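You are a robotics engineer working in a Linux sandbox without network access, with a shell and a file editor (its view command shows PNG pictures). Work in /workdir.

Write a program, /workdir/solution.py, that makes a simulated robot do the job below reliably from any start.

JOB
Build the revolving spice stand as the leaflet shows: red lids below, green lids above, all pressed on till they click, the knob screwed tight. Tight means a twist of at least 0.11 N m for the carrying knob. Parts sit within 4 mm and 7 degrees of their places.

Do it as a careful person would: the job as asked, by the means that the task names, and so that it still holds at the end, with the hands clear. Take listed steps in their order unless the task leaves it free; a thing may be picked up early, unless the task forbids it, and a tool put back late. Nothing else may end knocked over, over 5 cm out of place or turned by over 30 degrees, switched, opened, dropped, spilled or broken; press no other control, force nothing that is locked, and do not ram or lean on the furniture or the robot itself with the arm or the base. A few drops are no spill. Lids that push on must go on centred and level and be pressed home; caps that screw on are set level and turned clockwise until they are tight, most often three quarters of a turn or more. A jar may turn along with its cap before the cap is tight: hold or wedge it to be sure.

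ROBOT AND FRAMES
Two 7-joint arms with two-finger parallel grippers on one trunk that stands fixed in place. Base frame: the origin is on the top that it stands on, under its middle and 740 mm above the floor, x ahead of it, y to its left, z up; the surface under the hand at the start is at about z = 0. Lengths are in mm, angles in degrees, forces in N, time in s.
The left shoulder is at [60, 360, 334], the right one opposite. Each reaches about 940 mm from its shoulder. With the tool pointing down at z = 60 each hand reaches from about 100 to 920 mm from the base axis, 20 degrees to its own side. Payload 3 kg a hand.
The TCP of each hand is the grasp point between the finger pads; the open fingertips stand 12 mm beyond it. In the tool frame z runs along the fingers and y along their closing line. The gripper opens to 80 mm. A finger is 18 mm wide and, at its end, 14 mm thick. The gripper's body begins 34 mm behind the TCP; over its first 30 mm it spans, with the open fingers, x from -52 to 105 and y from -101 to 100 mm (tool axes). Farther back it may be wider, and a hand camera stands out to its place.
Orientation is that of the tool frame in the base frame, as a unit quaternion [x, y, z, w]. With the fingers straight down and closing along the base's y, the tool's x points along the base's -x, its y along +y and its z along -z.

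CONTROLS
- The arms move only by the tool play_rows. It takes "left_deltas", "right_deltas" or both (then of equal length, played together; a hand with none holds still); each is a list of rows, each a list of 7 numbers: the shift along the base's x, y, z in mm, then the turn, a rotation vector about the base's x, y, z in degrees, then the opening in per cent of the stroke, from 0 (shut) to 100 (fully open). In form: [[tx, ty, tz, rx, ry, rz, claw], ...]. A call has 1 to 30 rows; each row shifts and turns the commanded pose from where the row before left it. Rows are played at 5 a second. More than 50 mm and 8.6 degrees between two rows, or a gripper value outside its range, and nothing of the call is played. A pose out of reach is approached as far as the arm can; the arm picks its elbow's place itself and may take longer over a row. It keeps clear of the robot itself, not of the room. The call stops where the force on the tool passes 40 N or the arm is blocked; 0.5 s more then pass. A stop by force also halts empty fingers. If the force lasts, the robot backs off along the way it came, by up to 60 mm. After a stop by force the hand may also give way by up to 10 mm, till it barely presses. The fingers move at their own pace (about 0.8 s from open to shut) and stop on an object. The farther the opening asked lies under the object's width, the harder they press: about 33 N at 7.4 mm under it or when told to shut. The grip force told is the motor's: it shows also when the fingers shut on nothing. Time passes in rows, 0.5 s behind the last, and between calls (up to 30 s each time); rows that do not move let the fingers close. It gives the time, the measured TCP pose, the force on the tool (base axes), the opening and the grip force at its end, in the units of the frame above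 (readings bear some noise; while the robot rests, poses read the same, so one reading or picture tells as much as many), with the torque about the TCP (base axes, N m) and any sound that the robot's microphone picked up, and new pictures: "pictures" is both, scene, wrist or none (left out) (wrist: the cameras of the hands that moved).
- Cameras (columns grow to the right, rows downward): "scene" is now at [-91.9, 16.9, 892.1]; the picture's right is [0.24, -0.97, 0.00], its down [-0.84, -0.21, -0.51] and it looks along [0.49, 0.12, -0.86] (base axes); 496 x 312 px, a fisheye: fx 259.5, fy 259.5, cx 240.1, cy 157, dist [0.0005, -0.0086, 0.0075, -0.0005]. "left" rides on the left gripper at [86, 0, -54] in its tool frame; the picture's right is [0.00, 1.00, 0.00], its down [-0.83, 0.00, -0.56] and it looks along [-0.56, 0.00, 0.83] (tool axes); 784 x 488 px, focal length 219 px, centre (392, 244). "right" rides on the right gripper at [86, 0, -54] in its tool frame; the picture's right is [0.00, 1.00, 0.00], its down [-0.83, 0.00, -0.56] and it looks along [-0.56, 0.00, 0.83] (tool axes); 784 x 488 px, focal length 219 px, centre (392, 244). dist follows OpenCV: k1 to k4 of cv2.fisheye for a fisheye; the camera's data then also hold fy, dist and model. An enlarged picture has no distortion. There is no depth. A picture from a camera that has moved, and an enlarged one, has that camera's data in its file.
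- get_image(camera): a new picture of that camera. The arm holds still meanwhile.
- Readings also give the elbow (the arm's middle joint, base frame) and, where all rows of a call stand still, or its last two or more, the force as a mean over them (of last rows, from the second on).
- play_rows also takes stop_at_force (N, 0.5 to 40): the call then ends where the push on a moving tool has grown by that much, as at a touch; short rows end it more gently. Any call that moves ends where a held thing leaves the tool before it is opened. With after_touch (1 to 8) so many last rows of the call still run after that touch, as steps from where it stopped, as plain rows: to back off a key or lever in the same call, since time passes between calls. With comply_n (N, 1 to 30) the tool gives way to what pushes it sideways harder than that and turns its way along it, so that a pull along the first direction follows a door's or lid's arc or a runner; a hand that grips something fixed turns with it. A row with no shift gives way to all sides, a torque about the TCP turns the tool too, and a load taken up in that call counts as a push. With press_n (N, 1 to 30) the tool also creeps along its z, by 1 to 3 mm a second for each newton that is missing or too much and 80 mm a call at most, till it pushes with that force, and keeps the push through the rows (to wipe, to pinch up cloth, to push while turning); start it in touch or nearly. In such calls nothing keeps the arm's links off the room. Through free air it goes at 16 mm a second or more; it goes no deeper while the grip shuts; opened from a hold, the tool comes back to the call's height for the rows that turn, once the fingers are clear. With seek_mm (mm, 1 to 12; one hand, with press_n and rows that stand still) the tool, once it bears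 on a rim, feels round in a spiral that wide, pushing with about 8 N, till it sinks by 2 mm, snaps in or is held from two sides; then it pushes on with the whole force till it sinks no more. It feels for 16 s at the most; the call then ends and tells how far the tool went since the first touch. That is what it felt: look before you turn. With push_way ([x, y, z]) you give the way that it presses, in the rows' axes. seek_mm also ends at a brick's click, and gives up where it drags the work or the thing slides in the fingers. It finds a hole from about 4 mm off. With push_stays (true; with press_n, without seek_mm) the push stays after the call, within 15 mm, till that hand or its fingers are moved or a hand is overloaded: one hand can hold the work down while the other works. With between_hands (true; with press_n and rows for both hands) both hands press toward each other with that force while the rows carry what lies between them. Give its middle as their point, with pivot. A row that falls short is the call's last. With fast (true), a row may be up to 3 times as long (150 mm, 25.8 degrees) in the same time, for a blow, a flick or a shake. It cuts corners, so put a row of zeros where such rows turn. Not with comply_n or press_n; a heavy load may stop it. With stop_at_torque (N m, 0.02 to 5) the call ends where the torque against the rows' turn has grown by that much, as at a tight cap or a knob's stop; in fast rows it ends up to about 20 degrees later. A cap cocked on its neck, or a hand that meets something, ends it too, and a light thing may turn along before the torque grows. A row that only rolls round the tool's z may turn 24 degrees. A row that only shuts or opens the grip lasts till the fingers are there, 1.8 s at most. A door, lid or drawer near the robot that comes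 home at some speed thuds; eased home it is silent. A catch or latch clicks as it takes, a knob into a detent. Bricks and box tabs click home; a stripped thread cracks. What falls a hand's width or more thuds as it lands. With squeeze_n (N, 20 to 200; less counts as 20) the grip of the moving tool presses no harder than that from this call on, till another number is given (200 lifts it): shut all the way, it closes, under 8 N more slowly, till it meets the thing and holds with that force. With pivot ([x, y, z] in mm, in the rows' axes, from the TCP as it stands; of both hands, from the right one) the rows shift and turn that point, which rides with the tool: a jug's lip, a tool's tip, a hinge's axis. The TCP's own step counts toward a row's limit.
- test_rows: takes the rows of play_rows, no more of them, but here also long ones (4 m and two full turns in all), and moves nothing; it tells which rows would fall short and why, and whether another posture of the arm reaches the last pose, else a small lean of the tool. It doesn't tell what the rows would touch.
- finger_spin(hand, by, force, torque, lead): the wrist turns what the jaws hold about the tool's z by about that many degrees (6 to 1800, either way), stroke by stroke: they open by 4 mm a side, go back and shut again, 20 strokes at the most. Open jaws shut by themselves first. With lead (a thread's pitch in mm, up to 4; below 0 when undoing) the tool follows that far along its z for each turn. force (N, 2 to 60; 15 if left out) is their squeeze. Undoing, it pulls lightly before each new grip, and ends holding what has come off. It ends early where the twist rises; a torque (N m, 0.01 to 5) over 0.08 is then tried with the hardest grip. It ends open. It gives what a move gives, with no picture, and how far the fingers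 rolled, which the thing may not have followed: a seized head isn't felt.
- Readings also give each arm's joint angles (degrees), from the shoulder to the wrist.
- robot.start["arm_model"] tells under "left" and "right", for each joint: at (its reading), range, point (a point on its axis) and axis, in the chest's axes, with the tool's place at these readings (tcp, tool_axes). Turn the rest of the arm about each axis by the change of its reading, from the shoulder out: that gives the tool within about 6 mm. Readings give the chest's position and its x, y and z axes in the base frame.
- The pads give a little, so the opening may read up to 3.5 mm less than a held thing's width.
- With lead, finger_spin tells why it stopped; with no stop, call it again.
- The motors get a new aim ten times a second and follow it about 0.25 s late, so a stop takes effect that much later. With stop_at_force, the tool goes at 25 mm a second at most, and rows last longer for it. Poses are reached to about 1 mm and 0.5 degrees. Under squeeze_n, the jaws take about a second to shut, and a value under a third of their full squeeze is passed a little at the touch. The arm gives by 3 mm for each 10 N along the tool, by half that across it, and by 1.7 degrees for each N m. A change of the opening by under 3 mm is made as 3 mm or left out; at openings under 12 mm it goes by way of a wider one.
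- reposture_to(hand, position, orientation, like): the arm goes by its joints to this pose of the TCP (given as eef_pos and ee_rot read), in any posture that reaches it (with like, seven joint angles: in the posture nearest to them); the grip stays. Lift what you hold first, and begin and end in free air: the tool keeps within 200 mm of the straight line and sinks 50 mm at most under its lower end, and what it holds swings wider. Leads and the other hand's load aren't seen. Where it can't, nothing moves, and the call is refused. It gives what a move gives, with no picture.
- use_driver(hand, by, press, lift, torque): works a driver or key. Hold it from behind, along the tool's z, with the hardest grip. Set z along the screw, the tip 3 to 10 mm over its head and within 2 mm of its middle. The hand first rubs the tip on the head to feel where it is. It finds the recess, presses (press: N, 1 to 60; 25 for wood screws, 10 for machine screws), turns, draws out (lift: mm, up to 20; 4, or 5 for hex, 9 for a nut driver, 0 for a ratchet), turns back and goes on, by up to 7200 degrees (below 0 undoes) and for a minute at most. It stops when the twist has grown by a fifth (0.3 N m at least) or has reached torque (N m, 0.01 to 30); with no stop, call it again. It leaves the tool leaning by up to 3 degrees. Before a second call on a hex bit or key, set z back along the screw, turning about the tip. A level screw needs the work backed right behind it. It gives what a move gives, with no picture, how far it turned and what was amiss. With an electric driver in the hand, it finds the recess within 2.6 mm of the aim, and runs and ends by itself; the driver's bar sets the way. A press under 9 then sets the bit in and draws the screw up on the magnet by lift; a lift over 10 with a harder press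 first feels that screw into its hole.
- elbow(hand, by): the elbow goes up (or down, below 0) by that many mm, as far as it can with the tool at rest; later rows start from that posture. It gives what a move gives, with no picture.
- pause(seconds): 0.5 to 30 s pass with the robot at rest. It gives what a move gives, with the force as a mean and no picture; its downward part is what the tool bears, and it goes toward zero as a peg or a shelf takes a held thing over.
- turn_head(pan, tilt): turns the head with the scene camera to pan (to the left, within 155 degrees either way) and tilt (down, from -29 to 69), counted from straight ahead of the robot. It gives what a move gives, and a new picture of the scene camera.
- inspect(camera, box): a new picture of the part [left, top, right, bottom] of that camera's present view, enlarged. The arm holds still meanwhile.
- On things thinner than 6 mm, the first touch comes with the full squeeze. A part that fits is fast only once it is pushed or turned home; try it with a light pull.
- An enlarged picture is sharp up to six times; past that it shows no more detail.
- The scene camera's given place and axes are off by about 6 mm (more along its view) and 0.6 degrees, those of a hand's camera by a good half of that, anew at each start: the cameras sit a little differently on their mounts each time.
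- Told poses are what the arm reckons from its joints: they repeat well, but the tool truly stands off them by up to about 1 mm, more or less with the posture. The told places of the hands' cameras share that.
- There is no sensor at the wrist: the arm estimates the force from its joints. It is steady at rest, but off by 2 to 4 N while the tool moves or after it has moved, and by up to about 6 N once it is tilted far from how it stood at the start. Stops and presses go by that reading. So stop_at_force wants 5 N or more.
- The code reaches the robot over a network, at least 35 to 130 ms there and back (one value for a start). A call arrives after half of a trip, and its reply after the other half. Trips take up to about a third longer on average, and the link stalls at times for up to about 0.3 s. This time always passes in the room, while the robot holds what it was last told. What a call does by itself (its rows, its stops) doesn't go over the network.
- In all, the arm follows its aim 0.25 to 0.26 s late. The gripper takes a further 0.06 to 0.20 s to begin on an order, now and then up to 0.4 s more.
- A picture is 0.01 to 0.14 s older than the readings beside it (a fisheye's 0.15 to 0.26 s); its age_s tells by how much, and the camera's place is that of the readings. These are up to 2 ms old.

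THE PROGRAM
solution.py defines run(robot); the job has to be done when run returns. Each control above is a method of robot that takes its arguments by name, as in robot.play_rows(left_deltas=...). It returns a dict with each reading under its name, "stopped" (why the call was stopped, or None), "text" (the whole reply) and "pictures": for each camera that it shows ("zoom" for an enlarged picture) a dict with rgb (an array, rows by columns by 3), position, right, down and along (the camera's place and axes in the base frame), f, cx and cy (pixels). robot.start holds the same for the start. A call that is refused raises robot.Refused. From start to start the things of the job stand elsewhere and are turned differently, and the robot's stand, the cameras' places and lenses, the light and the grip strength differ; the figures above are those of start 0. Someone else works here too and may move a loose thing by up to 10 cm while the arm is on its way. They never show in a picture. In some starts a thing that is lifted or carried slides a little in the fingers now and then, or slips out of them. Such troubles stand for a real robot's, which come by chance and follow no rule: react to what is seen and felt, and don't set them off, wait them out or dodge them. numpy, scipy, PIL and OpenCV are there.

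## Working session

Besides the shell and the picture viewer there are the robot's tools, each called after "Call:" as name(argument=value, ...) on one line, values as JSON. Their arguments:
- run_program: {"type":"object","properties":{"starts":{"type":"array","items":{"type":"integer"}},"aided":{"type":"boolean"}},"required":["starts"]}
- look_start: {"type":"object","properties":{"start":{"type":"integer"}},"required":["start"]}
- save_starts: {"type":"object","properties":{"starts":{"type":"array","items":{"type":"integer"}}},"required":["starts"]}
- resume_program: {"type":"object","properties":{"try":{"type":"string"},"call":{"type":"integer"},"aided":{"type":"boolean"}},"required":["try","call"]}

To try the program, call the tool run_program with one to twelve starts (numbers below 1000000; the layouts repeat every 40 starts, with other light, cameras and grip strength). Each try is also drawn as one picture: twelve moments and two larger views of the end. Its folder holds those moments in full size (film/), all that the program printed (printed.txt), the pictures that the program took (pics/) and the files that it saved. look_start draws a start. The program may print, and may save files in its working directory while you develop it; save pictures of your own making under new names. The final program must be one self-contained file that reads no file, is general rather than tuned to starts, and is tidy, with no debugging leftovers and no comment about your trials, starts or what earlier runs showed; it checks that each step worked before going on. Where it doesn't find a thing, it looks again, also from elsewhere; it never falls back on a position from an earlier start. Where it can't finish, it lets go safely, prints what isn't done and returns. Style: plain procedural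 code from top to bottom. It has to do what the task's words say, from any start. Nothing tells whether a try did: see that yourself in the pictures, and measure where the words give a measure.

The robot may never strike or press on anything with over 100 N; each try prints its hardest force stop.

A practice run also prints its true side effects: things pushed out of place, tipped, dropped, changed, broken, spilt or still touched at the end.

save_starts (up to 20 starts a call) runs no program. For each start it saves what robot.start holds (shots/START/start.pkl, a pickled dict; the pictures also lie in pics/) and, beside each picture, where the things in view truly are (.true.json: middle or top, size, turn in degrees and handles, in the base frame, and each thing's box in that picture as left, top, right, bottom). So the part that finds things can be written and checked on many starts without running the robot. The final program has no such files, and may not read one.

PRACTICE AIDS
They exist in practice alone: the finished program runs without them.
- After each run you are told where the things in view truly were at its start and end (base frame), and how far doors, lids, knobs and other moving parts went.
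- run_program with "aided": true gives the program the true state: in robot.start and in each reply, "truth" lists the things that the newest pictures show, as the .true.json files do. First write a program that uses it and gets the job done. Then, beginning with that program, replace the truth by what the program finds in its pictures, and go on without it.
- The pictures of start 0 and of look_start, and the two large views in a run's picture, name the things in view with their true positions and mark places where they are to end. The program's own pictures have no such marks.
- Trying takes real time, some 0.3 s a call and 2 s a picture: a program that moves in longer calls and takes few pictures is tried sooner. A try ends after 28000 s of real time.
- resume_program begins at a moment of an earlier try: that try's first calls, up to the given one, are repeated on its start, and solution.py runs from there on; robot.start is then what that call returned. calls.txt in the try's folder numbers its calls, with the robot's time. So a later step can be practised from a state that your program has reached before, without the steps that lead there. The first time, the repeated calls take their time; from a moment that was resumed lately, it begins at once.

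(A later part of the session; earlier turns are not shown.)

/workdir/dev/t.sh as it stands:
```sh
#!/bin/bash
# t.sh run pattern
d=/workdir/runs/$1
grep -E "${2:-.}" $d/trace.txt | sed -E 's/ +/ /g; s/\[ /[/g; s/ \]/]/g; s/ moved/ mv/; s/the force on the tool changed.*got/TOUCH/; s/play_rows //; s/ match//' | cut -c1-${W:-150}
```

View /workdir/tmp/a.png

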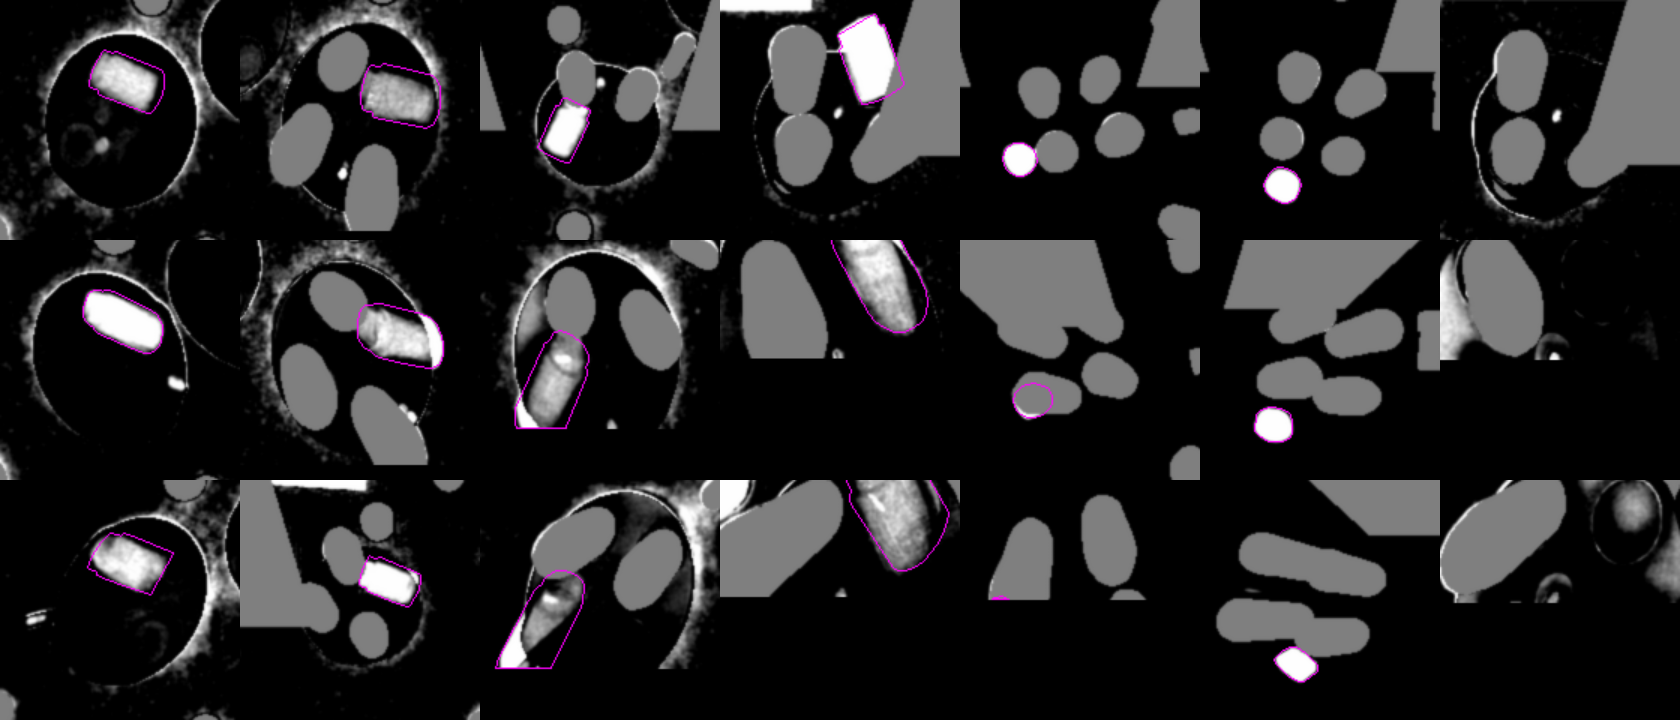

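```bash
cd /workdir; for s in 42 45; do W=170 dev/t.sh 039_start$s ' survey ' | sed -E 's/walls.* n /n /' | tail -8; done; W=260 dev/t.sh 039_start45 'passed its|met some|stopped short|PICK|LOST|lost' | awk -F'[[ ]' '$2>=540 && $2<=1540' | cut -c1-200 | head -32
```

```text
[558 t=647] survey 10 n 21 red 307 142 0.39; kno 371 -150L 0.64
[792 t=954] survey 10 n 21 red 308 142 0.37; kno 371 -150L 0.64
[873 t=1037] survey 10 n 21 red 308 142 0.40; kno 370 -150L 0.63
[954 t=1123] survey 10 n 21 red 309 141 0.39; kno 371 -150L 0.65
[1055 t=1238] survey 10 n 20 kno 371 -150L 0.66
[1142 t=1348] survey 10 n 21 red 308 142 0.39; kno 371 -150L 0.65
[1224 t=1431] survey 10 n 21 red 308 142 0.38; kno 371 -150L 0.65
[1324 t=1549] survey 10 n 20 kno 371 -150L 0.49
[498 t=600] survey 10 n 21 red 185 -313I 0.56; kno 324 -303L 0.60; jar 277 87L 0.98
[638 t=771] survey 10 n 21 red 185 -313I 0.61; red 501 -104I 0.80; kno 324 -303L 0.61; jar 277 87L 0.96
[1087 t=1064] survey 10 n 21 red 185 -313I 0.54; kno 324 -302L 0.54; jar 277 87L 0.99
[1478 t=1306] survey 10 n 21 red 188 167I 0.82; kno 324 -303L 0.57; jar 278 88L 0.98
[1614 t=1488] survey 10 n 21 red 248 -83I 0.44; kno 324 -302L 0.56; jar 277 87L 0.99
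[2089 t=2034] survey 10 n 21 red 249 -83I 0.41; kno 324 -302L 0.56
[2634 t=2612] survey 10 n 20 kno 324 -303L 0.60; jar 247 96L 0.91
[2775 t=2803] survey 10 n 21 red 248 -83I 0.38; kno 324 -303L 0.65; jar 247 95L 0.99
[545 t=669] FAILED the right hand lost its load on purpose: red lid
[638 t=771] PICK red lid right [164.36 240.88 -0.11] tilt -15 cpu 58
[656 t=771] PICK red lid right [164.36 240.88 -0.11] tilt 30 cpu 61
[677 t=800] PICK red lid right [501.19 -104.47 18.41] tilt 0 cpu 63
[706 t=848] PICK red lid left [534. -165. 0.] tilt 0 cpu 64
[728 t=871] PICK jar left [212.75 -382.96 0.22] tilt -30 cpu 67
[745 t=893] PICK jar left [261.5 -301.92 0.18] tilt 15 cpu 69
[763 t=916] PICK red lid left [185.11 -313.12 18.24] tilt 30 cpu 71
[787 t=916] PICK red lid left [185.11 -313.12 18.24] tilt 38 cpu 73
[823 t=916] PICK red lid left [185.11 -313.12 18.24] tilt 46 cpu 76
[931 t=916] PICK red lid right [185.11 -313.12 18.24] tilt 46 cpu 81
[1000 t=967] FAILED the fingers met something at the red lid
[1001 t=968] FAILED the right hand stopped short: None
[1087 t=1064] PICK red lid right [185.48 -313.03 18.14] tilt 46 cpu 93
[1303 t=1064] PICK red lid right [185.48 -313.03 18.14] tilt 54 cpu 102
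[1321 t=1123] PICK red lid right [222. 195. 18.] tilt 15 cpu 103
[1339 t=1148] PICK red lid right [150. 123. 18.] tilt 15 cpu 104
[1356 t=1169] PICK red lid right [222. 195. 18.] tilt 15 cpu 106
[1374 t=1190] PICK red lid right [150. 123. 18.] tilt 15 cpu 108
[1386 t=1203] FAILED the right hand lost its load
[1478 t=1306] PICK red lid right [188.31 167.18 18.37] tilt 0 cpu 118
[1514 t=1370] PICK red lid left [438. 363. 0.] tilt 0 cpu 119
[1531 t=1389] FAILED the left hand lost its load on purpose: red lid
```

```bash
cd /workdir && ls && wc -l src/*.py && cat build.sh && cat src/00_head.py src/05_parts.py src/10_geometry.py
```

```text
build.sh
dev
pics
runs
shots
solution.py
src
src_bak3
src_bak4
src_bak5
start0
tmp
   35 src/00_head.py
   51 src/05_parts.py
  105 src/10_geometry.py
  102 src/20_robot.py
  159 src/30_room.py
  261 src/40_vision.py
  257 src/50_survey.py
  325 src/60_handling.py
  234 src/70_steps.py
   71 src/80_begin.py
 1600 total
#!/bin/bash
# build.sh [experiment.py [state.pkl]]
cd /workdir
if [ -z "$1" ]; then cat src/*.py > solution.py; exit; fi
cat src/*.py dev/dbg.py > solution.py
if [ -n "$2" ]; then python3 -c "
import sys,base64,zlib
print('BLOB=%r'%base64.b64encode(zlib.compress(open('$2','rb').read())))" >> solution.py; fi
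cat $1 >> solution.py
python3 -c "import ast;ast.parse(open('solution.py').read())"
"""Builds the revolving spice stand in the order of its leaflet.

Units are mm, degrees and N. A part is a dict with its kind, the middle of its
underside p and its rotation R (z along its axis), both in the base frame.
"""
from itertools import product

import cv2
import numpy as np
from scipy import ndimage
from scipy.optimize import least_squares
from scipy.spatial import cKDTree
from scipy.spatial.distance import cdist
from scipy.spatial.transform import Rotation

SIDE = {'left': 1, 'right': -1}
OTHER = {'left': 'right', 'right': 'left'}
UP = np.array([0.0, 0.0, 1.0])
STANDING, LYING, INVERTED = range(3)
STROKE = 80.0
JOINT_RANGE = np.array([[-164, 164], [-99, 99], [-164, 164], [6, 174],
                        [-164, 164], [-33, 179], [-209, 119]], float)
PARKED = np.array([0, -25, 0, 85, 0, 90, -45], float)

state = {}


class Failed(Exception):
    """A step that went wrong, so that the table has to be looked over again."""


class Blocked(Failed):
    """A plan that proved impossible before anything was touched."""


# ------------------------------------------------------------------- parts

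# Profiles (radius, height) from the middle of the underside to the middle of the top.
LID = [(0, 0), (22.67, 0), (22.67, 16.5), (21.2, 18), (0, 18)]
PROFILE = {
    'foot': [(0, 0), (67.7, 0), (67.7, 9.3), (66, 11), (0, 11)],
    'rod': [(0, 162), (3.95, 162), (2.96, 163), (0, 163)],
    'carousel': [(0, 0), (81.85, 0), (81.85, 4.2), (0, 4.2)],
    'jar': [(0, 0), (19.7, 0), (21.9, 2.2), (21.9, 56), (18.4, 58), (18.4, 67), (17.45, 68), (0, 68)],
    'red lid': LID,
    'green lid': LID,
    'spacer': [(0, 0), (11.95, 0), (11.95, 70), (0, 70)],
    'knob': [(0, 0), (11.95, 0), (11.95, 52.5), (15.8, 56.3), (15.8, 74.1), (12.7, 77.2), (0, 77.2)],
}
RADIUS = {kind: max(r for r, _ in profile) for kind, profile in PROFILE.items()}
HEIGHT = {kind: profile[-1][1] for kind, profile in PROFILE.items()} | {'carousel': 30.0}
COUNT = {'carousel': 2, 'red lid': 4, 'green lid': 4, 'knob': 1, 'spacer': 1, 'jar': 8}

CUP_CIRCLE, CUP_OUTSIDE, CUP_INSIDE, CUP_RIM, CUP_FLOOR = 54.0, 26.15, 24.65, 16.0, 4.2
HUB, BORE = 12.95, 4.5
CUPS = CUP_CIRCLE * np.array([[1, 0, 0], [0, 1, 0], [-1, 0, 0], [0, -1, 0]])
ROD_TOP, TIER = 163.0, 100.0

# Height of each part's underside in the lower tier; the upper one stands TIER higher.
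SEAT = {'foot': 0.0, 'carousel': 20.0, 'jar': 24.2, 'red lid': 82.0, 'green lid': 82.0, 'spacer': 50.0, 'knob': 50.0}

# The parts as solid cylinders: radius, lowest and highest z, and the x and y of the axis.
PIECES = {kind: [(RADIUS[kind], 0, HEIGHT[kind], 0, 0)] for kind in PROFILE} | {
    'foot': [(68, 0, 11, 0, 0), (21, 11, 20, 0, 0), (4, 20, ROD_TOP, 0, 0)],
    'carousel': [(82, 0, CUP_FLOOR, 0, 0), (HUB, 0, 30, 0, 0), *((CUP_OUTSIDE, 0, CUP_RIM, x, y) for x, y, _ in CUPS)],
    'jar': [(22, 0, 56, 0, 0), (18.4, 56, 68, 0, 0)],
    'rod': [(4, ROD_TOP - 2, ROD_TOP, 0, 0)],
    'knob': [(12, 0, 54, 0, 0), (16, 54, 77, 0, 0)],
}

# Round edges on the parts' tops: radius, middle, reach and step in degrees from the side
# of the eye, and 1 where the inside is the brighter.
MARKS = {
    'rod': [(3.95, 162 * UP, 180, 6, 1), (2.96, 163 * UP, 180, 6, 1)],
    'spacer': [(11.95, 70 * UP, 85, 3, 1), (BORE, 70 * UP, 180, 12, -1)],
    'jar': [(17.45, 68 * UP, 180, 4, 1), (15.9, 68 * UP, 180, 3, -1), (18.4, 58 * UP, 80, 3, -1), (21.9, 56 * UP, 80, 3, 1)],
    'carousel': [(BORE, 30 * UP, 180, 12, -1), (HUB, 30 * UP, 180, 6, 1)] + [
        (radius, cup + CUP_RIM * UP, 180, 6, sign) for cup in CUPS for radius, sign in ((CUP_OUTSIDE, 1), (CUP_INSIDE, -1))],
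}

# Weights on the logarithms of red, green and blue that make a part brighter than its ground.
TINT = {'foot': (-1, -0.2, 0.7), 'knob': (-1, -0.2, 0.7), 'rod': (0.33, 0.33, 0.33),
        'carousel': (0.2, 0.3, 0.5), 'spacer': (-0.3, 0.3, 0.8), 'jar': (-1.2, 0.15, 1.65),
        'red lid': (1, -0.7, -0.3), 'green lid': (-1, 1, 0)}


# ---------------------------------------------------------------- geometry

def unit(v):
    return v / np.maximum(np.linalg.norm(v, axis=-1, keepdims=True), 1e-9)


def about(axis, angle):
    """Rotation by an angle about x (0), y (1) or z (2)."""
    c, s = np.cos(np.radians(angle)), np.sin(np.radians(angle))
    i, j = (axis + 1) % 3, (axis + 2) % 3
    R = np.eye(3)
    R[i, i], R[i, j], R[j, i], R[j, j] = c, -s, s, c
    return R


def turn_of(R):
    return Rotation.from_matrix(R).as_rotvec(degrees=True)


def turned(vector):
    return Rotation.from_rotvec(vector, degrees=True).as_matrix()


def level(angle):
    """Level unit vector(s) at these angles from the x axis."""
    a = np.radians(angle)
    return np.stack([np.cos(a), np.sin(a), 0 * a], -1)


def bearing(v):
    return np.degrees(np.arctan2(v[..., 1], v[..., 0]))


def lean(axis):
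    """Angle of a unit vector from straight up."""
    return np.degrees(np.arccos(np.clip(axis[2], -1, 1)))


def apart(a, b):
    return float(np.linalg.norm((a - b)[:2]))


def pointing(yaw, tilt=0.0):
    """Tool rotation, fingers down. The camera looks toward yaw; a tilt raises it."""
    return about(2, yaw) @ about(1, 180 + tilt)


def attitude(part):
    return round(lean(part['R'][:, 2]) / 90)


def middle_of(part):
    return part['p'] + part['R'][:, 2] * HEIGHT[part['kind']] / 2


def resting(kind, spot, how=STANDING, yaw=0.0):
    """A part on the table with its middle over a spot. Lying, it has its top toward yaw and its x downward."""
    R = about(2, yaw) @ about(1, 85.9 if (kind, how) == ('knob', LYING) else 90 * how)
    height = HEIGHT[kind] / 2 if how != LYING else 14.5 if kind == 'knob' else RADIUS[kind]
    return {'kind': kind, 'p': spot + height * UP - R[:, 2] * HEIGHT[kind] / 2, 'R': R}


# -------------------------------------------------------------- kinematics

def shoulder(hand):
    return np.array([60.0, 360.0 * SIDE[hand], 334.0])


def forward(hand, q):
    """Tool position and rotation, elbow and wrist at these joint readings."""
    s = -SIDE[hand]
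    R = about(2, s * q[0]) @ about(1, q[1]) @ about(2, s * q[2])
    elbow = shoulder(hand) + R @ [82.5, 0, 316]
    R = R @ about(1, q[3])
    wrist = elbow + R @ [-82.5, 0, 384]
    R = R @ about(2, s * q[4]) @ about(1, q[5])
    return wrist + R @ [-88, 0, 207], R @ about(2, s * q[6]), elbow, wrist


def posture(hand, p, R):
    """Joints that reach a pose with the elbow upright and room to spare, or None."""
    s = -SIDE[hand]
    q7 = np.arange(-195.0, 106.0)
    x6 = level(-s * q7) @ R.T
    y6 = np.cross(R[:, 2], x6)
    span = p - 207 * R[:, 2] + 88 * x6 - shoulder(hand)
    length = np.linalg.norm(span, axis=1)
    upper, fore = np.hypot(316, 82.5), np.hypot(384, 82.5)
    at_elbow = np.clip((upper ** 2 + fore ** 2 - length ** 2) / (2 * upper * fore), -1, 1)
    at_shoulder = np.clip((upper ** 2 + length ** 2 - fore ** 2) / (2 * upper * length), -1, 1)
    q1 = bearing(span)
    q2 = np.arccos(span[:, 2] / length) - np.arccos(at_shoulder) - np.arctan2(82.5, 316)
    q4 = np.pi - np.arccos(at_elbow) + np.arctan2(82.5, 316) + np.arctan2(82.5, 384)
    forearm = level(q1) * np.sin(q2 + q4)[:, None] + UP * np.cos(q2 + q4)[:, None]
    y4 = level(q1 + 90)
    q5 = np.arctan2((np.cross(y4, y6) * forearm).sum(1), (y4 * y6).sum(1))
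    q6 = np.arctan2(-(forearm * x6).sum(1), forearm @ R[:, 2])
    q = np.stack([s * q1, *np.degrees([q2, 0 * q2, q4, s * q5, q6]), q7], 1)
    good = ((q > JOINT_RANGE[:, 0] + 3) & (q < JOINT_RANGE[:, 1] - 3)).all(1)
    good &= (length < upper + fore - 15) & (abs(q[:, 0]) < 125) & (abs(q[:, 4]) < 110)
    miss = abs((forearm * y6).sum(1))
    good &= miss < 0.012
    return q[np.where(good, miss + abs(q5) / 30, 1).argmin()] if good.any() else None
```

```bash
cd /workdir && cat src/20_robot.py src/30_room.py
```

```text
# ------------------------------------------------------------- robot calls

def call(control, **arguments):
    reply = getattr(state['robot'], control)(**arguments)
    state['now'].update(reply)
    return reply


def pose(hand):
    now = state['now']
    return (np.array(now[hand + '_eef_pos'], float),
            Rotation.from_quat(now[hand + '_ee_rot']).as_matrix())


def joints(hand):
    return np.array(state['now'][hand + '_joint angles'], float)


def opening(hand):
    return state['now'][hand + '_opening']


def carried(hand):
    """The part that a hand holds, in the base frame, or None."""
    load = state['load'][hand]
    p, R = pose(hand)
    return load and {**load, 'p': p + R @ load['p'], 'R': R @ load['R']}


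def take_up(hand, part):
    """Notes where a part sits in the hand."""
    p, R = pose(hand)
    state['load'][hand] = {'kind': part['kind'], 'p': (part['p'] - p) @ R, 'R': R.T @ part['R']}


def between(a, b, step=45.0, turn=8.0):
    """Poses on the straight way from pose a to pose b."""
    shift, spin = b[0] - a[0], turn_of(b[1] @ a[1].T)
    n = int(np.ceil(max(np.linalg.norm(shift) / step, np.linalg.norm(spin) / turn, 1)))
    return [(a[0] + shift * i / n, turned(spin * i / n) @ a[1]) for i in range(1, n + 1)]


def rows_for(hand, poses):
    """Rows through the poses, in the tenths that the robot plays, and the pose where they end."""
    p, R = state['aim'][hand]
    rows = []
    for next_p, next_R in poses:
        shift, turn = np.round(next_p - p, 1), np.round(turn_of(next_R @ R.T), 1)
        rows.append([*shift.tolist(), *turn.tolist(), 100 * state['gap'][hand] / STROKE])
        p, R = p + shift, turned(turn) @ R
    return rows, (p, R)


def in_reach(hand, poses):
    stride = int(np.ceil(len(poses) / 30))
    rows = rows_for(hand, poses[::-1][::stride][::-1])[0]
    return 'fall short' not in call('test_rows', **{hand + '_deltas': rows})['text']


def play(hand, poses, may_stop=False, **options):
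    """Moves through the poses and gives the last reply."""
    for i in range(0, len(poses), 30):
        rows, end = rows_for(hand, poses[i:i + 30])
        reply = call('play_rows', **{hand + '_deltas': rows}, **options)
        strayed = np.linalg.norm(pose(hand)[0] - end[0]) > 6 and 'stop_at_force' not in options
        state['aim'][hand] = pose(hand) if reply['stopped'] or strayed else end
        if state['load'][hand] and opening(hand) < state['grip'][hand]['width'] - 8:
            state['load'][hand] = None
            raise Failed(f'the {hand} hand lost its load')
        if not may_stop and (reply['stopped'] or strayed):
            raise Failed(f"the {hand} hand stopped short: {reply['stopped']}")
        if reply['stopped']:
            break
    return reply


def glide(hand, p, R=None, step=45.0, **options):
    aim = state['aim'][hand]
    return play(hand, between(aim, (p, aim[1] if R is None else R), step), **options)


def rise(hand, by, step=45.0, **options):
    return glide(hand, state['aim'][hand][0] + by * UP, step=step, **options)


def jaws(hand, gap, **options):
    state['gap'][hand] = float(np.clip(gap, 0, STROKE))
    return play(hand, [state['aim'][hand]], **options)


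def reposture(hand, p, R, q):
    """Goes by the joints to a pose close by, which also sets the elbow upright."""
    try:
        reply = call('reposture_to', hand=hand, position=p.tolist(), like=q.tolist(),
                     orientation=Rotation.from_matrix(R).as_quat().tolist())
    except state['robot'].Refused:
        return
    state['aim'][hand] = pose(hand) if reply['stopped'] else (p, R)
    if reply['stopped']:
        raise Failed(f"the {hand} hand stopped short: {reply['stopped']}")


# ---------------------------------------------------------- keeping clear

# The hand as rounded boxes in the tool frame: middle, half sizes, corner radius about z.
HAND = np.array([[0, 0, -49, 20, 103, 15, 8], [0, 0, -82, 27, 104, 18, 15],
                 [-41, 0, -64, 11, 18, 22, 0], [95, 0, -66, 21, 17, 21, 0],
                 [54, 0, -84, 26, 9, 12, 0], [0, 0, -180, 44, 44, 80, 44],
                 [0, -62, -140, 30, 30, 24, 22], [0, 75, -118, 12, 32, 14, 8]], float)
CORNERS = np.array([[x, y, z] for x in (-1, 1) for y in (-1, 1) for z in (-1, 1)], float)
HAND_CORNERS = (HAND[:, None, :3] + HAND[:, None, 3:6] * CORNERS).reshape(-1, 3)


def column(radius, low, high, x=0.0, y=0.0):
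    """Points on the side and the ends of an upright cylinder."""
    def ring(r, z):
        return level(np.linspace(0, 360, int(0.8 * r) + 4, endpoint=False)) * r + [x, y, z]
    side = [ring(radius, z) for z in np.linspace(low, high, int((high - low) / 11) + 2)]
    ends = [ring(r, z) for r in np.arange(0, radius - 4, 10) for z in (low, high)]
    return np.concatenate(side + ends)


OWN = np.concatenate([column(48, 0, 500, -5, 0)] + [
    column(radius, low, high, x, y + side) for y in (360, -360) for radius, low, high, x, side in (
        (72, 0, 140, 60, 0), (95, 0, 25, 30, 0), (60, 140, 400, 60, 0), (58, 230, 400, 60, 72), (58, 230, 400, 60, -72))])


def points_of(part):
    return part['p'] + np.concatenate([column(*piece) for piece in PIECES[part['kind']]]) @ part['R'].T


def standing(without=None):
    return [part for part in state['loose'] + state['built'] if part is not without]


def top_of_stand():
    """The highest carousel on the stand, or its foot."""
    return [part for part in state['built'] if part['kind'] in ('foot', 'carousel')][-1]


def obstacles(without=None):
    """Points on everything that stands on the table, the robot's own feet included."""
    return np.concatenate([OWN, state['furniture']] + [points_of(part) for part in standing(without)])


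def box_gap(points, boxes):
    """Least distance from the points to rounded boxes, below zero inside one."""
    least, points = 30.0, np.ascontiguousarray(points.T)
    for box in boxes:
        d = abs(points - box[:3, None]) - box[3:6, None]
        x, y, z = d[:, (d < 30).all(0)]
        x, y = x + box[6], y + box[6]
        side = np.hypot(np.maximum(x, 0), np.maximum(y, 0)) + np.minimum(np.maximum(x, y), 0) - box[6]
        gaps = np.hypot(np.maximum(side, 0), np.maximum(z, 0)) + np.minimum(np.maximum(side, z), 0)
        least = gaps.min(initial=least)
    return least


def wall_gap(points):
    back, right, left = state['walls']
    return min(back - points[:, 0].max(), points[:, 1].min() - right, left - points[:, 1].max())


def hand_gap(p, R, gap, cloud, load=None):
    """Clearance of the hand, opened by gap, and of its load."""
    cloud = cloud[(abs(cloud[:, 0] - p[0]) < 300) & (abs(cloud[:, 1] - p[1]) < 300) & (cloud[:, 2] > p[2] - 130)]
    fingers = [[0, s * (gap / 2 + y), z, 10, wide, 11.5, 3]
               for s in (1, -1) for y, z, wide in ((7.5, 0.5, 7.5), (15, -22.5, 13.5))]
    corners = p + HAND_CORNERS @ R.T
    least = min(box_gap((cloud - p) @ R, np.vstack([HAND, fingers])), wall_gap(corners), corners[:, 2].min())
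    if load is not None:
        r, half = RADIUS[load['kind']], HEIGHT[load['kind']] / 2
        inside = ((cloud - p) @ R - load['p']) @ load['R']
        least = min(least, box_gap(inside, np.array([[0, 0, half, r, r, half, r]])))
    return least


def arm_gap(hand, q, cloud):
    """Clearance of the wrist, the forearm and the elbow, which may swing out on the way."""
    p, R, elbow, wrist = forward(hand, q)
    axle = 65 * np.cross(R[:, 2], unit(p - 207 * R[:, 2] - wrist))
    balls = np.array([wrist + axle, wrist - axle] + [wrist + f * (elbow - wrist) for f in (0, 0.25, 0.5, 1)])
    radii = np.array([58, 58, 70, 72, 72, 100])
    cloud = cloud[cloud[:, 2] > (balls[:, 2] - radii).min() - 30]
    cloud = cloud[np.hypot(*(cloud - shoulder(hand)).T[:2]) > 132]
    nearest = cdist(balls, cloud).min(1, initial=200)
    return min(min(gap, wall_gap(ball[None]), ball[2]) - r for gap, ball, r in zip(nearest, balls, radii))


def sweep(hand, q0, q1):
    """Joint sets on the way from q0 to q1, a row apart."""
    for n in range(max(1, int(abs(q1 - q0).max() / 12)), 200):
        way = [q0 + (q1 - q0) * i / n for i in range(n + 1)]
        poses = [forward(hand, q) for q in way]
        if all(np.linalg.norm(a[0] - b[0]) < 44 and np.trace(a[1] @ b[1].T) > 1 + 2 * np.cos(np.radians(7.2))
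               for a, b in zip(poses, poses[1:])):
            break
    return way[1:]


def raised(hand, p, R, height, pull):
    """A posture over p at that height, pulled toward the open table and drawn in or out as the arm needs."""
    p = p + pull * unit(([420, 220 * SIDE[hand], 0] - p) * [1, 1, 0])
    outward = unit((p - shoulder(hand)) * [1, 1, 0])
    for shift in (0, 30, -30, 60, -60, 100, -100):
        q = posture(hand, np.array([p[0], p[1], max(p[2], height)]) + shift * outward, R)
        if q is not None:
            return q
    return None


def routes(hand, p, R, q, margin):
    """Ways to a pose that stay clear of everything, each as low as it can be; only their ends may be narrow."""
    cloud, load = obstacles(), state['load'][hand]
    here, q0 = state['aim'][hand], joints(hand)
    gap = max(opening(hand), state['gap'][hand])

    def room(q):
        return min(hand_gap(*forward(hand, q)[:2], gap, cloud, load), arm_gap(hand, q, cloud))

    first, last = room(q0), room(q)
    for narrow, *pulls in product((0, 4, 9), (0, 150), (0, 150)) if last >= margin else ():
        for height in (0, 150, 210, 270, 330, 400, 480):
            stops = [raised(hand, *end, height, pull) for end, pull in zip((here, (p, R)), pulls)
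                     if end[0][2] < height - 10 or pull]
            stops = [q0] + [s for s in stops if s is not None] + [q]
            way = [step for a, b in zip(stops, stops[1:]) for step in sweep(hand, a, b)]
            rows = np.arange(len(way) - 1)
            needed = np.minimum(*[min(end - 2, 3 if narrow else 20) + 2 * np.maximum(away - narrow, 0)
                                  for end, away in ((first, rows), (last, rows[::-1]))])
            if all(room(way[i]) >= min(20, needed[i]) for i in sorted(rows, key=lambda i: i % 3)):
                poses = [forward(hand, step)[:2] for step in way[:-1]]
                yield [c for a, b in zip([here] + poses, poses + [(p, R)]) for c in between(a, b, 49, 8.3)]
                break


def travel(hand, p, R, then=(), q=None, margin=2.0):
    """Goes round all obstacles to a pose that is clear by margin, if the poses in then can follow.

    Tells whether it did.
    """
    q = posture(hand, p, R) if q is None else q
    for way in () if q is None else routes(hand, p, R, q, margin):
        if in_reach(hand, way + list(then)):
            play(hand, way)
            if abs(joints(hand) - q).max() > 8:
                reposture(hand, p, R, q)
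            return True
    return False


def park(hand):
    """Folds an arm up, out of the other one's way."""
    if abs(joints(hand) - PARKED)[[1, 3, 5]].max() < 8:
        return
    p, R = forward(hand, PARKED)[:2]
    if not travel(hand, p, R, q=PARKED):
        rise(hand, max(0, 330 - pose(hand)[0][2]), may_stop=True)
        reposture(hand, p, R, PARKED)
```

```bash
cd /workdir && cat src/40_vision.py
```

```text
# ------------------------------------------------------------------ seeing

MOUNT = np.array([86.0, 0.0, -54.0])
MOUNT_AXES = np.array([[0, -0.827, -0.562], [1, 0, 0], [0, -0.562, 0.827]])
ON_TABLE = (30, 30, 0.3, 0.02, 0.02, 30)
IN_HAND = (4, 0.7, 5, 1, 4, 3)
ON_STAND = (30, 30, 1, 0.5, 0.5, 30)
UNBOUND = (30, 30, 10, 2, 2, 30)
ANYHOW = (30, 30, 15, 10, 10, 10)


def corrected(hand, picture):
    """A picture with its camera's place put right and its colours as logarithms."""
    axes = np.stack([picture[k] for k in ('right', 'down', 'along')], 1)
    fix = state['camera fix'][hand]
    return {'eye': picture['position'] + axes @ fix[:3], 'axes': axes @ turned(fix[3:]),
            'f': picture['f'], 'middle': np.array([picture['cx'], picture['cy']]) - 0.5,
            'log': np.log(picture['rgb'].astype(np.float32) + 8)}


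def project(picture, points):
    d = (points - picture['eye']) @ picture['axes']
    return picture['middle'] + picture['f'] * d[..., :2] / np.maximum(d[..., 2:], 1)


def sample(image, pixels):
    """Image values at the pixels; not a number outside it."""
    pixels = pixels.astype(np.float32)
    return cv2.remap(image, pixels[..., 0], pixels[..., 1], cv2.INTER_LINEAR, borderValue=(np.nan,) * 4)


def look(hand, points, margin):
    """An enlarged picture of these points and what lies within margin of them."""
    p, R = pose(hand)
    fix = state['camera fix'][hand]
    axes = R @ MOUNT_AXES
    wide = {'eye': p + R @ MOUNT + axes @ fix[:3], 'axes': axes, 'f': state['focal'][hand],
            'middle': np.array([392.0, 244.0])}
    pixels = project(wide, (points[::3, None] + margin * 0.7 * CORNERS).reshape(-1, 3))
    low = np.clip(pixels.min(0), 0, [740, 450])
    high = np.clip(pixels.max(0), low + [40, 30], [784, 488])
    box = [int(v) for v in (*low, *high)]
    return corrected(hand, call('inspect', camera=hand, box=box)['pictures']['zoom'])


def rides_on(other, part):
    return part['kind'] == 'carousel' and other.get('cup') is not None and other['tier'] == part.get('tier')


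def screens(hand, part):
    """What may hide a part from a hand's camera, as (p, R, cylinders)."""
    p, R = pose(hand)
    fingers = [(r, low, high, 0, s * (opening(hand) / 2 + y))
               for s in (1, -1) for r, low, high, y in ((12, -12, 13, 7), (16, -36, -12, 15))]
    others = [other for other in standing() + [carried(hand)]
              if other is not None and apart(other['p'], part['p']) < 200 and not rides_on(other, part)
              and not (other['kind'] == part['kind'] and np.linalg.norm(other['p'] - part['p']) < 20)
              and not (part['kind'] == 'rod' and other['kind'] == 'foot')]
    return [(p, R, fingers)] + [(other['p'], other['R'], PIECES[other['kind']]) for other in others]


def own_screens(part):
    """The cylinders that move with a part and may hide some of it, a carousel's jars and lids included."""
    own = [(r - 1, low + 2.5, high - 2.5, x, y) for r, low, high, x, y in PIECES[part['kind']] if high > low + 5]
    for other in state['built']:
        if rides_on(other, part):
            x, y, z = (other['p'] - part['p']) @ part['R']
            own += [(r, z + low, z + high, x, y) for r, low, high, _, _ in PIECES[other['kind']]]
    return own


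def hidden(eye, points, screens):
    """Which of the points lie behind a screen."""
    behind = np.zeros(len(points), bool)
    for p, R, cylinders in screens:
        ray = (points - eye) @ R
        last = 1 - 3 / np.linalg.norm(ray, axis=1)
        for radius, low, high, x, y in cylinders:
            start = (eye - p) @ R - [x, y, 0]
            enter, leave = np.sort(np.clip(([[low], [high]] - start[2]) / (ray[:, 2] + 1e-9), 0, last), 0)
            nearest = np.clip(-(ray[:, :2] @ start[:2]) / (np.square(ray[:, :2]).sum(1) + 1e-9), enter, leave)
            behind |= (leave > enter) & (np.linalg.norm(start[:2] + nearest[:, None] * ray[:, :2], axis=1) < radius)
    return behind


def circle(radius, middle, angles, sign=1):
    """Edge points with their tangents; the brighter side lies inside for sign 1."""
    return np.hstack([radius * level(angles) + middle, sign * level(angles + 90)])


def silhouette(kind, eye):
    """Points and tangents of a part's outline for an eye in its own frame."""
    profile = np.array(PROFILE[kind], float)
    run = unit(np.diff(profile, axis=0))
    toward = bearing(eye)
    facing = profile[:-1, 0] * run[:, 1] + run[:, 0] * (eye[2] - profile[:-1, 1])
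    seen = np.degrees(np.arccos(np.clip(facing / np.maximum(run[:, 1] * np.hypot(*eye[:2]), 1e-6), -1, 1)))
    spacing = np.clip(RADIUS[kind] / 20, 0.3, 2)
    found = []
    for j, (r, z) in enumerate(profile[:-1]):
        if run[j, 1] > 0.99 and 0 < seen[j] < 180:
            z_along = np.arange(z + 1, profile[j + 1, 1] - 0.5, spacing * 1.5)[:, None]
            for s in (1, -1):
                found.append(np.hstack([r * level(toward + s * seen[j]) + UP * z_along, s * UP + 0 * z_along]))
        if j and run[j - 1, 0] * run[j, 1] > run[j - 1, 1] * run[j, 0]:
            angles = np.arange(-180, 180, np.degrees(spacing / r))
            below, above = abs(angles) < seen[j - 1], abs(angles) < seen[j]
            found.append(circle(r, z * UP, toward + angles[above & ~below]))
            found.append(circle(r, z * UP, toward + angles[below & ~above], -1))
    return found


def edges(kind, eye):
    """A part's outline and, for an eye above it or close to it, the edges on its top."""
    found = [] if kind == 'rod' else silhouette(kind, eye)
    if kind != 'jar' or eye[2] - HEIGHT[kind] > 0.5 * np.hypot(*eye[:2]) or np.linalg.norm(eye - 50 * UP) < 125:
        for radius, middle, reach, step, sign in MARKS.get(kind, ()):
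            found.append(circle(radius, middle, bearing(eye) + np.arange(-reach, reach, float(step)), sign))
    return np.concatenate(found)


def outline(picture, kind, p, R):
    """A part's edge points, their pixels, and the image directions toward the darker side."""
    found = edges(kind, (picture['eye'] - p) @ R)
    in_view = ~hidden(picture['eye'], p + found[:, :3] @ R.T, picture['screens'] + [(p, R, picture['own'])])
    found = found[in_view] if in_view.sum() > 20 else found
    points = p + found[:, :3] @ R.T
    pixels = project(picture, points)
    along = unit(project(picture, points + 0.1 * found[:, 3:] @ R.T) - pixels)
    return points, pixels, np.stack([-along[:, 1], along[:, 0]], 1)


def slopes(picture, kind, blur):
    """How steeply the part's tint changes across and down the picture, as the height of a step."""
    tint = cv2.GaussianBlur(picture['log'] @ np.float32(TINT[kind]), (0, 0), blur)
    return np.dstack(np.gradient(tint)[::-1]) * np.float32(2.5 * blur)


def step_at(slope, kind, pixels, normals):
    fall = -np.nan_to_num((sample(slope, pixels) * normals).sum(-1))
    return abs(fall) if kind == 'rod' else fall


def swung(part, angles, axis=UP, pivot=None):
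    """The part, turned by each of the angles about an axis."""
    pivot = part['p'] if pivot is None else pivot
    return [{'p': pivot + T @ (part['p'] - pivot), 'R': T @ part['R']} for T in (turned(a * axis) for a in angles)]


def lifted(part, heights):
    return [{'p': part['p'] + height * UP, 'R': part['R']} for height in heights]


def fit(picture, part, freedom, search, guesses=None, frame=np.eye(3)):
    """Fits a part's edges to a picture. Gives the part as seen, with the share of edges that match.

    It is first sought within search of each guess at its pose, then fitted finely;
    freedom tells how readily it is shifted and turned along the axes of frame.
    """
    kind = part['kind']
    scale = picture['f'] / np.linalg.norm(part['p'] + part['R'][:, 2] * HEIGHT[kind] * 0.8 - picture['eye'])
    pitch = np.clip(search / 10, 0.2, max(1.0, search / 30))
    slope = slopes(picture, kind, max(1.0, 0.6 * pitch * scale))
    line = np.arange(-search, search + 0.01, pitch)
    across = np.argsort(freedom[:3], kind='stable')[1:]
    shifts = np.stack(np.meshgrid(line, line), -1).reshape(-1, 2) @ frame[:, across].T
    best = -np.inf
    for guess in guesses or [part]:
        points, _, normals = outline(picture, kind, guess['p'], guess['R'])
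        some = slice(None, None, len(points) // 150 + 1)
        steps = step_at(slope, kind, project(picture, points[some] + shifts[:, None]), normals[some])
        score = np.tanh(steps / 0.12).mean(1)
        if score.max() > best:
            best, p, R = score.max(), guess['p'] + shifts[score.argmax()], guess['R']

    slope = slopes(picture, kind, max(1.0, 0.2 * scale))
    p0, R0 = p, R
    for reach in (0.4, 0.3, 0.3) if kind == 'rod' else (2.0, 1.5, 1.0, 0.7, 0.7):
        points, pixels, normals = outline(picture, kind, p, R)
        offsets = np.linspace(-1, 1, 25) * max(reach * scale, 2.0)
        steps = step_at(slope, kind, pixels[:, None] + normals[:, None] * offsets[:, None], normals[:, None])
        peak = (steps * np.exp(-np.linspace(-1, 1, 25) ** 2))[:, 1:-1].argmax(1) + 1
        before, top, after = (steps[np.arange(len(peak)), peak + i] for i in (-1, 0, 1))
        between_samples = np.clip(0.5 * (after - before) / np.maximum(2 * top - before - after, 1e-6), -1, 1)
        miss = (offsets[peak] + between_samples * (offsets[1] - offsets[0])) / scale
        strength = np.clip(top / 0.06 - 0.3, 0, 1) * (top >= np.maximum(before, after) * 0.98)
        pull = np.stack([((project(picture, points + 0.1 * e) - pixels) * normals).sum(1) for e in np.eye(3)], 1)
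        pull /= 0.1 * scale
        J = np.hstack([pull @ frame, np.radians(np.cross(points - p, pull) @ frame)])
        done = np.concatenate([(p - p0) @ frame, turn_of(R @ R0.T) @ frame])
        prior, move = np.diag(1 / np.square(freedom)), np.zeros(6)
        for _ in range(4):
            weight = strength / (1 + ((miss - J @ move) / (0.25 * reach)) ** 2) * 2000 / len(miss)
            move = np.linalg.solve(J.T @ (J * weight[:, None]) + prior, J.T @ (weight * miss) - prior @ done)
        p, R = p + frame @ move[:3], turned(frame @ move[3:]) @ R
    inside = ~np.isnan(sample(slope, pixels[None])[0, :, 0])
    match = (strength * (abs(miss - J @ move) < max(0.55 * reach, 0.8 / scale))).sum() / max(inside.sum(), 0.6 * len(miss))
    return {**part, 'p': p, 'R': R, 'match': match}


def right_way(picture, part):
    """The part as it is, or a lid end for end if the end in view shows it to be so."""
    eye = (picture['eye'] - middle_of(part)) @ part['R']
    if not part['kind'].endswith('lid') or abs(eye[2]) < 0.4 * np.linalg.norm(eye):
        return part
    end = middle_of(part) + np.sign(eye[2]) * part['R'][:, 2] * HEIGHT[part['kind']] / 2
    far_side = level(bearing(eye) + np.arange(120, 241, 10.0)) @ part['R'].T
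    light = sample(picture['log'].max(2), project(picture, end + np.arange(14, 20.6, 0.5)[:, None, None] * far_side))
    hollow = np.median(np.nan_to_num(light[3:] - light[:-3]).max(0)) > 0.2
    if hollow == (eye[2] < 0):
        return part
    return {**part, 'p': 2 * middle_of(part) - part['p'], 'R': part['R'] @ about(0, 180)}


def picture_of(hand, part, margin):
    outside = np.concatenate([column(*piece) for piece in PIECES[part['kind']] if piece[0] > 4 or part['kind'] == 'rod'])
    picture = look(hand, part['p'] + outside @ part['R'].T, margin)
    return {**picture, 'screens': screens(hand, part), 'own': own_screens(part)}


def inspect_part(hand, part, freedom, search, guesses=None, frame=np.eye(3)):
    return fit(picture_of(hand, part, search + 3), part, freedom, search, guesses, frame)


def calibrate(hand):
    """Finds how the camera really sits on the hand, from several views of one carousel."""
    carousels = [part for part in state['loose'] if part['kind'] == 'carousel']
    if not carousels:
        raise Failed('no carousel is to be seen')
    carousel = min(carousels, key=lambda part: abs(apart(part['p'], shoulder(hand)) - 480) + part['p'][0] / 2)
    park(OTHER[hand])
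    marks = np.vstack([CUPS + CUP_RIM * UP, 30 * UP])
    heading = bearing(carousel['p'] - shoulder(hand))
    views = []
    for yaw, side in ((70, 60), (0, -70), (-70, 60), (-140, -60), (-35, 0), (35, 0)):
        R = pointing(heading + SIDE[hand] * yaw)
        for height in (170, 230, 300):
            p = carousel['p'] + R @ [20, side, -height] - [30, 0, 0]
            if len(views) < 4 and travel(hand, p, R, margin=15):
                picture = picture_of(hand, carousel, 17)
                guesses = [guess for one in swung(carousel, (-3, 0, 3)) for guess in lifted(one, range(-12, 13, 3))]
                seen = fit(picture, carousel, UNBOUND, 14, guesses)
                if seen['match'] > 0.4:
                    eye, axes = picture['eye'], picture['axes']
                    views.append((eye, axes, (seen['p'] + marks @ seen['R'].T - eye) @ axes))
                break

    def misses(x):
        true = [x[6], x[7], 0] + marks @ about(2, x[8]).T
        apart_from_true = [eye + (x[:3] + local @ turned(x[3:6]).T) @ axes.T - true for eye, axes, local in views]
        return np.concatenate([np.ravel(apart_from_true), x[:3] * 0.15, x[3:6] * 1.5])

    if len(views) < 3:
        raise Failed(f'the {hand} camera did not see a carousel well enough')
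    result = least_squares(misses, [0, 0, 0, 0, 0, 0, *carousel['p'][:2], bearing(carousel['R'][:, 0])])
    if abs(result.fun[:-6]).max() > 2:
        raise Failed(f'the views of the {hand} camera do not agree')
    state['camera fix'][hand] = state['camera fix'][hand] + result.x[:6]
    state['calibrated'].append(hand)
```

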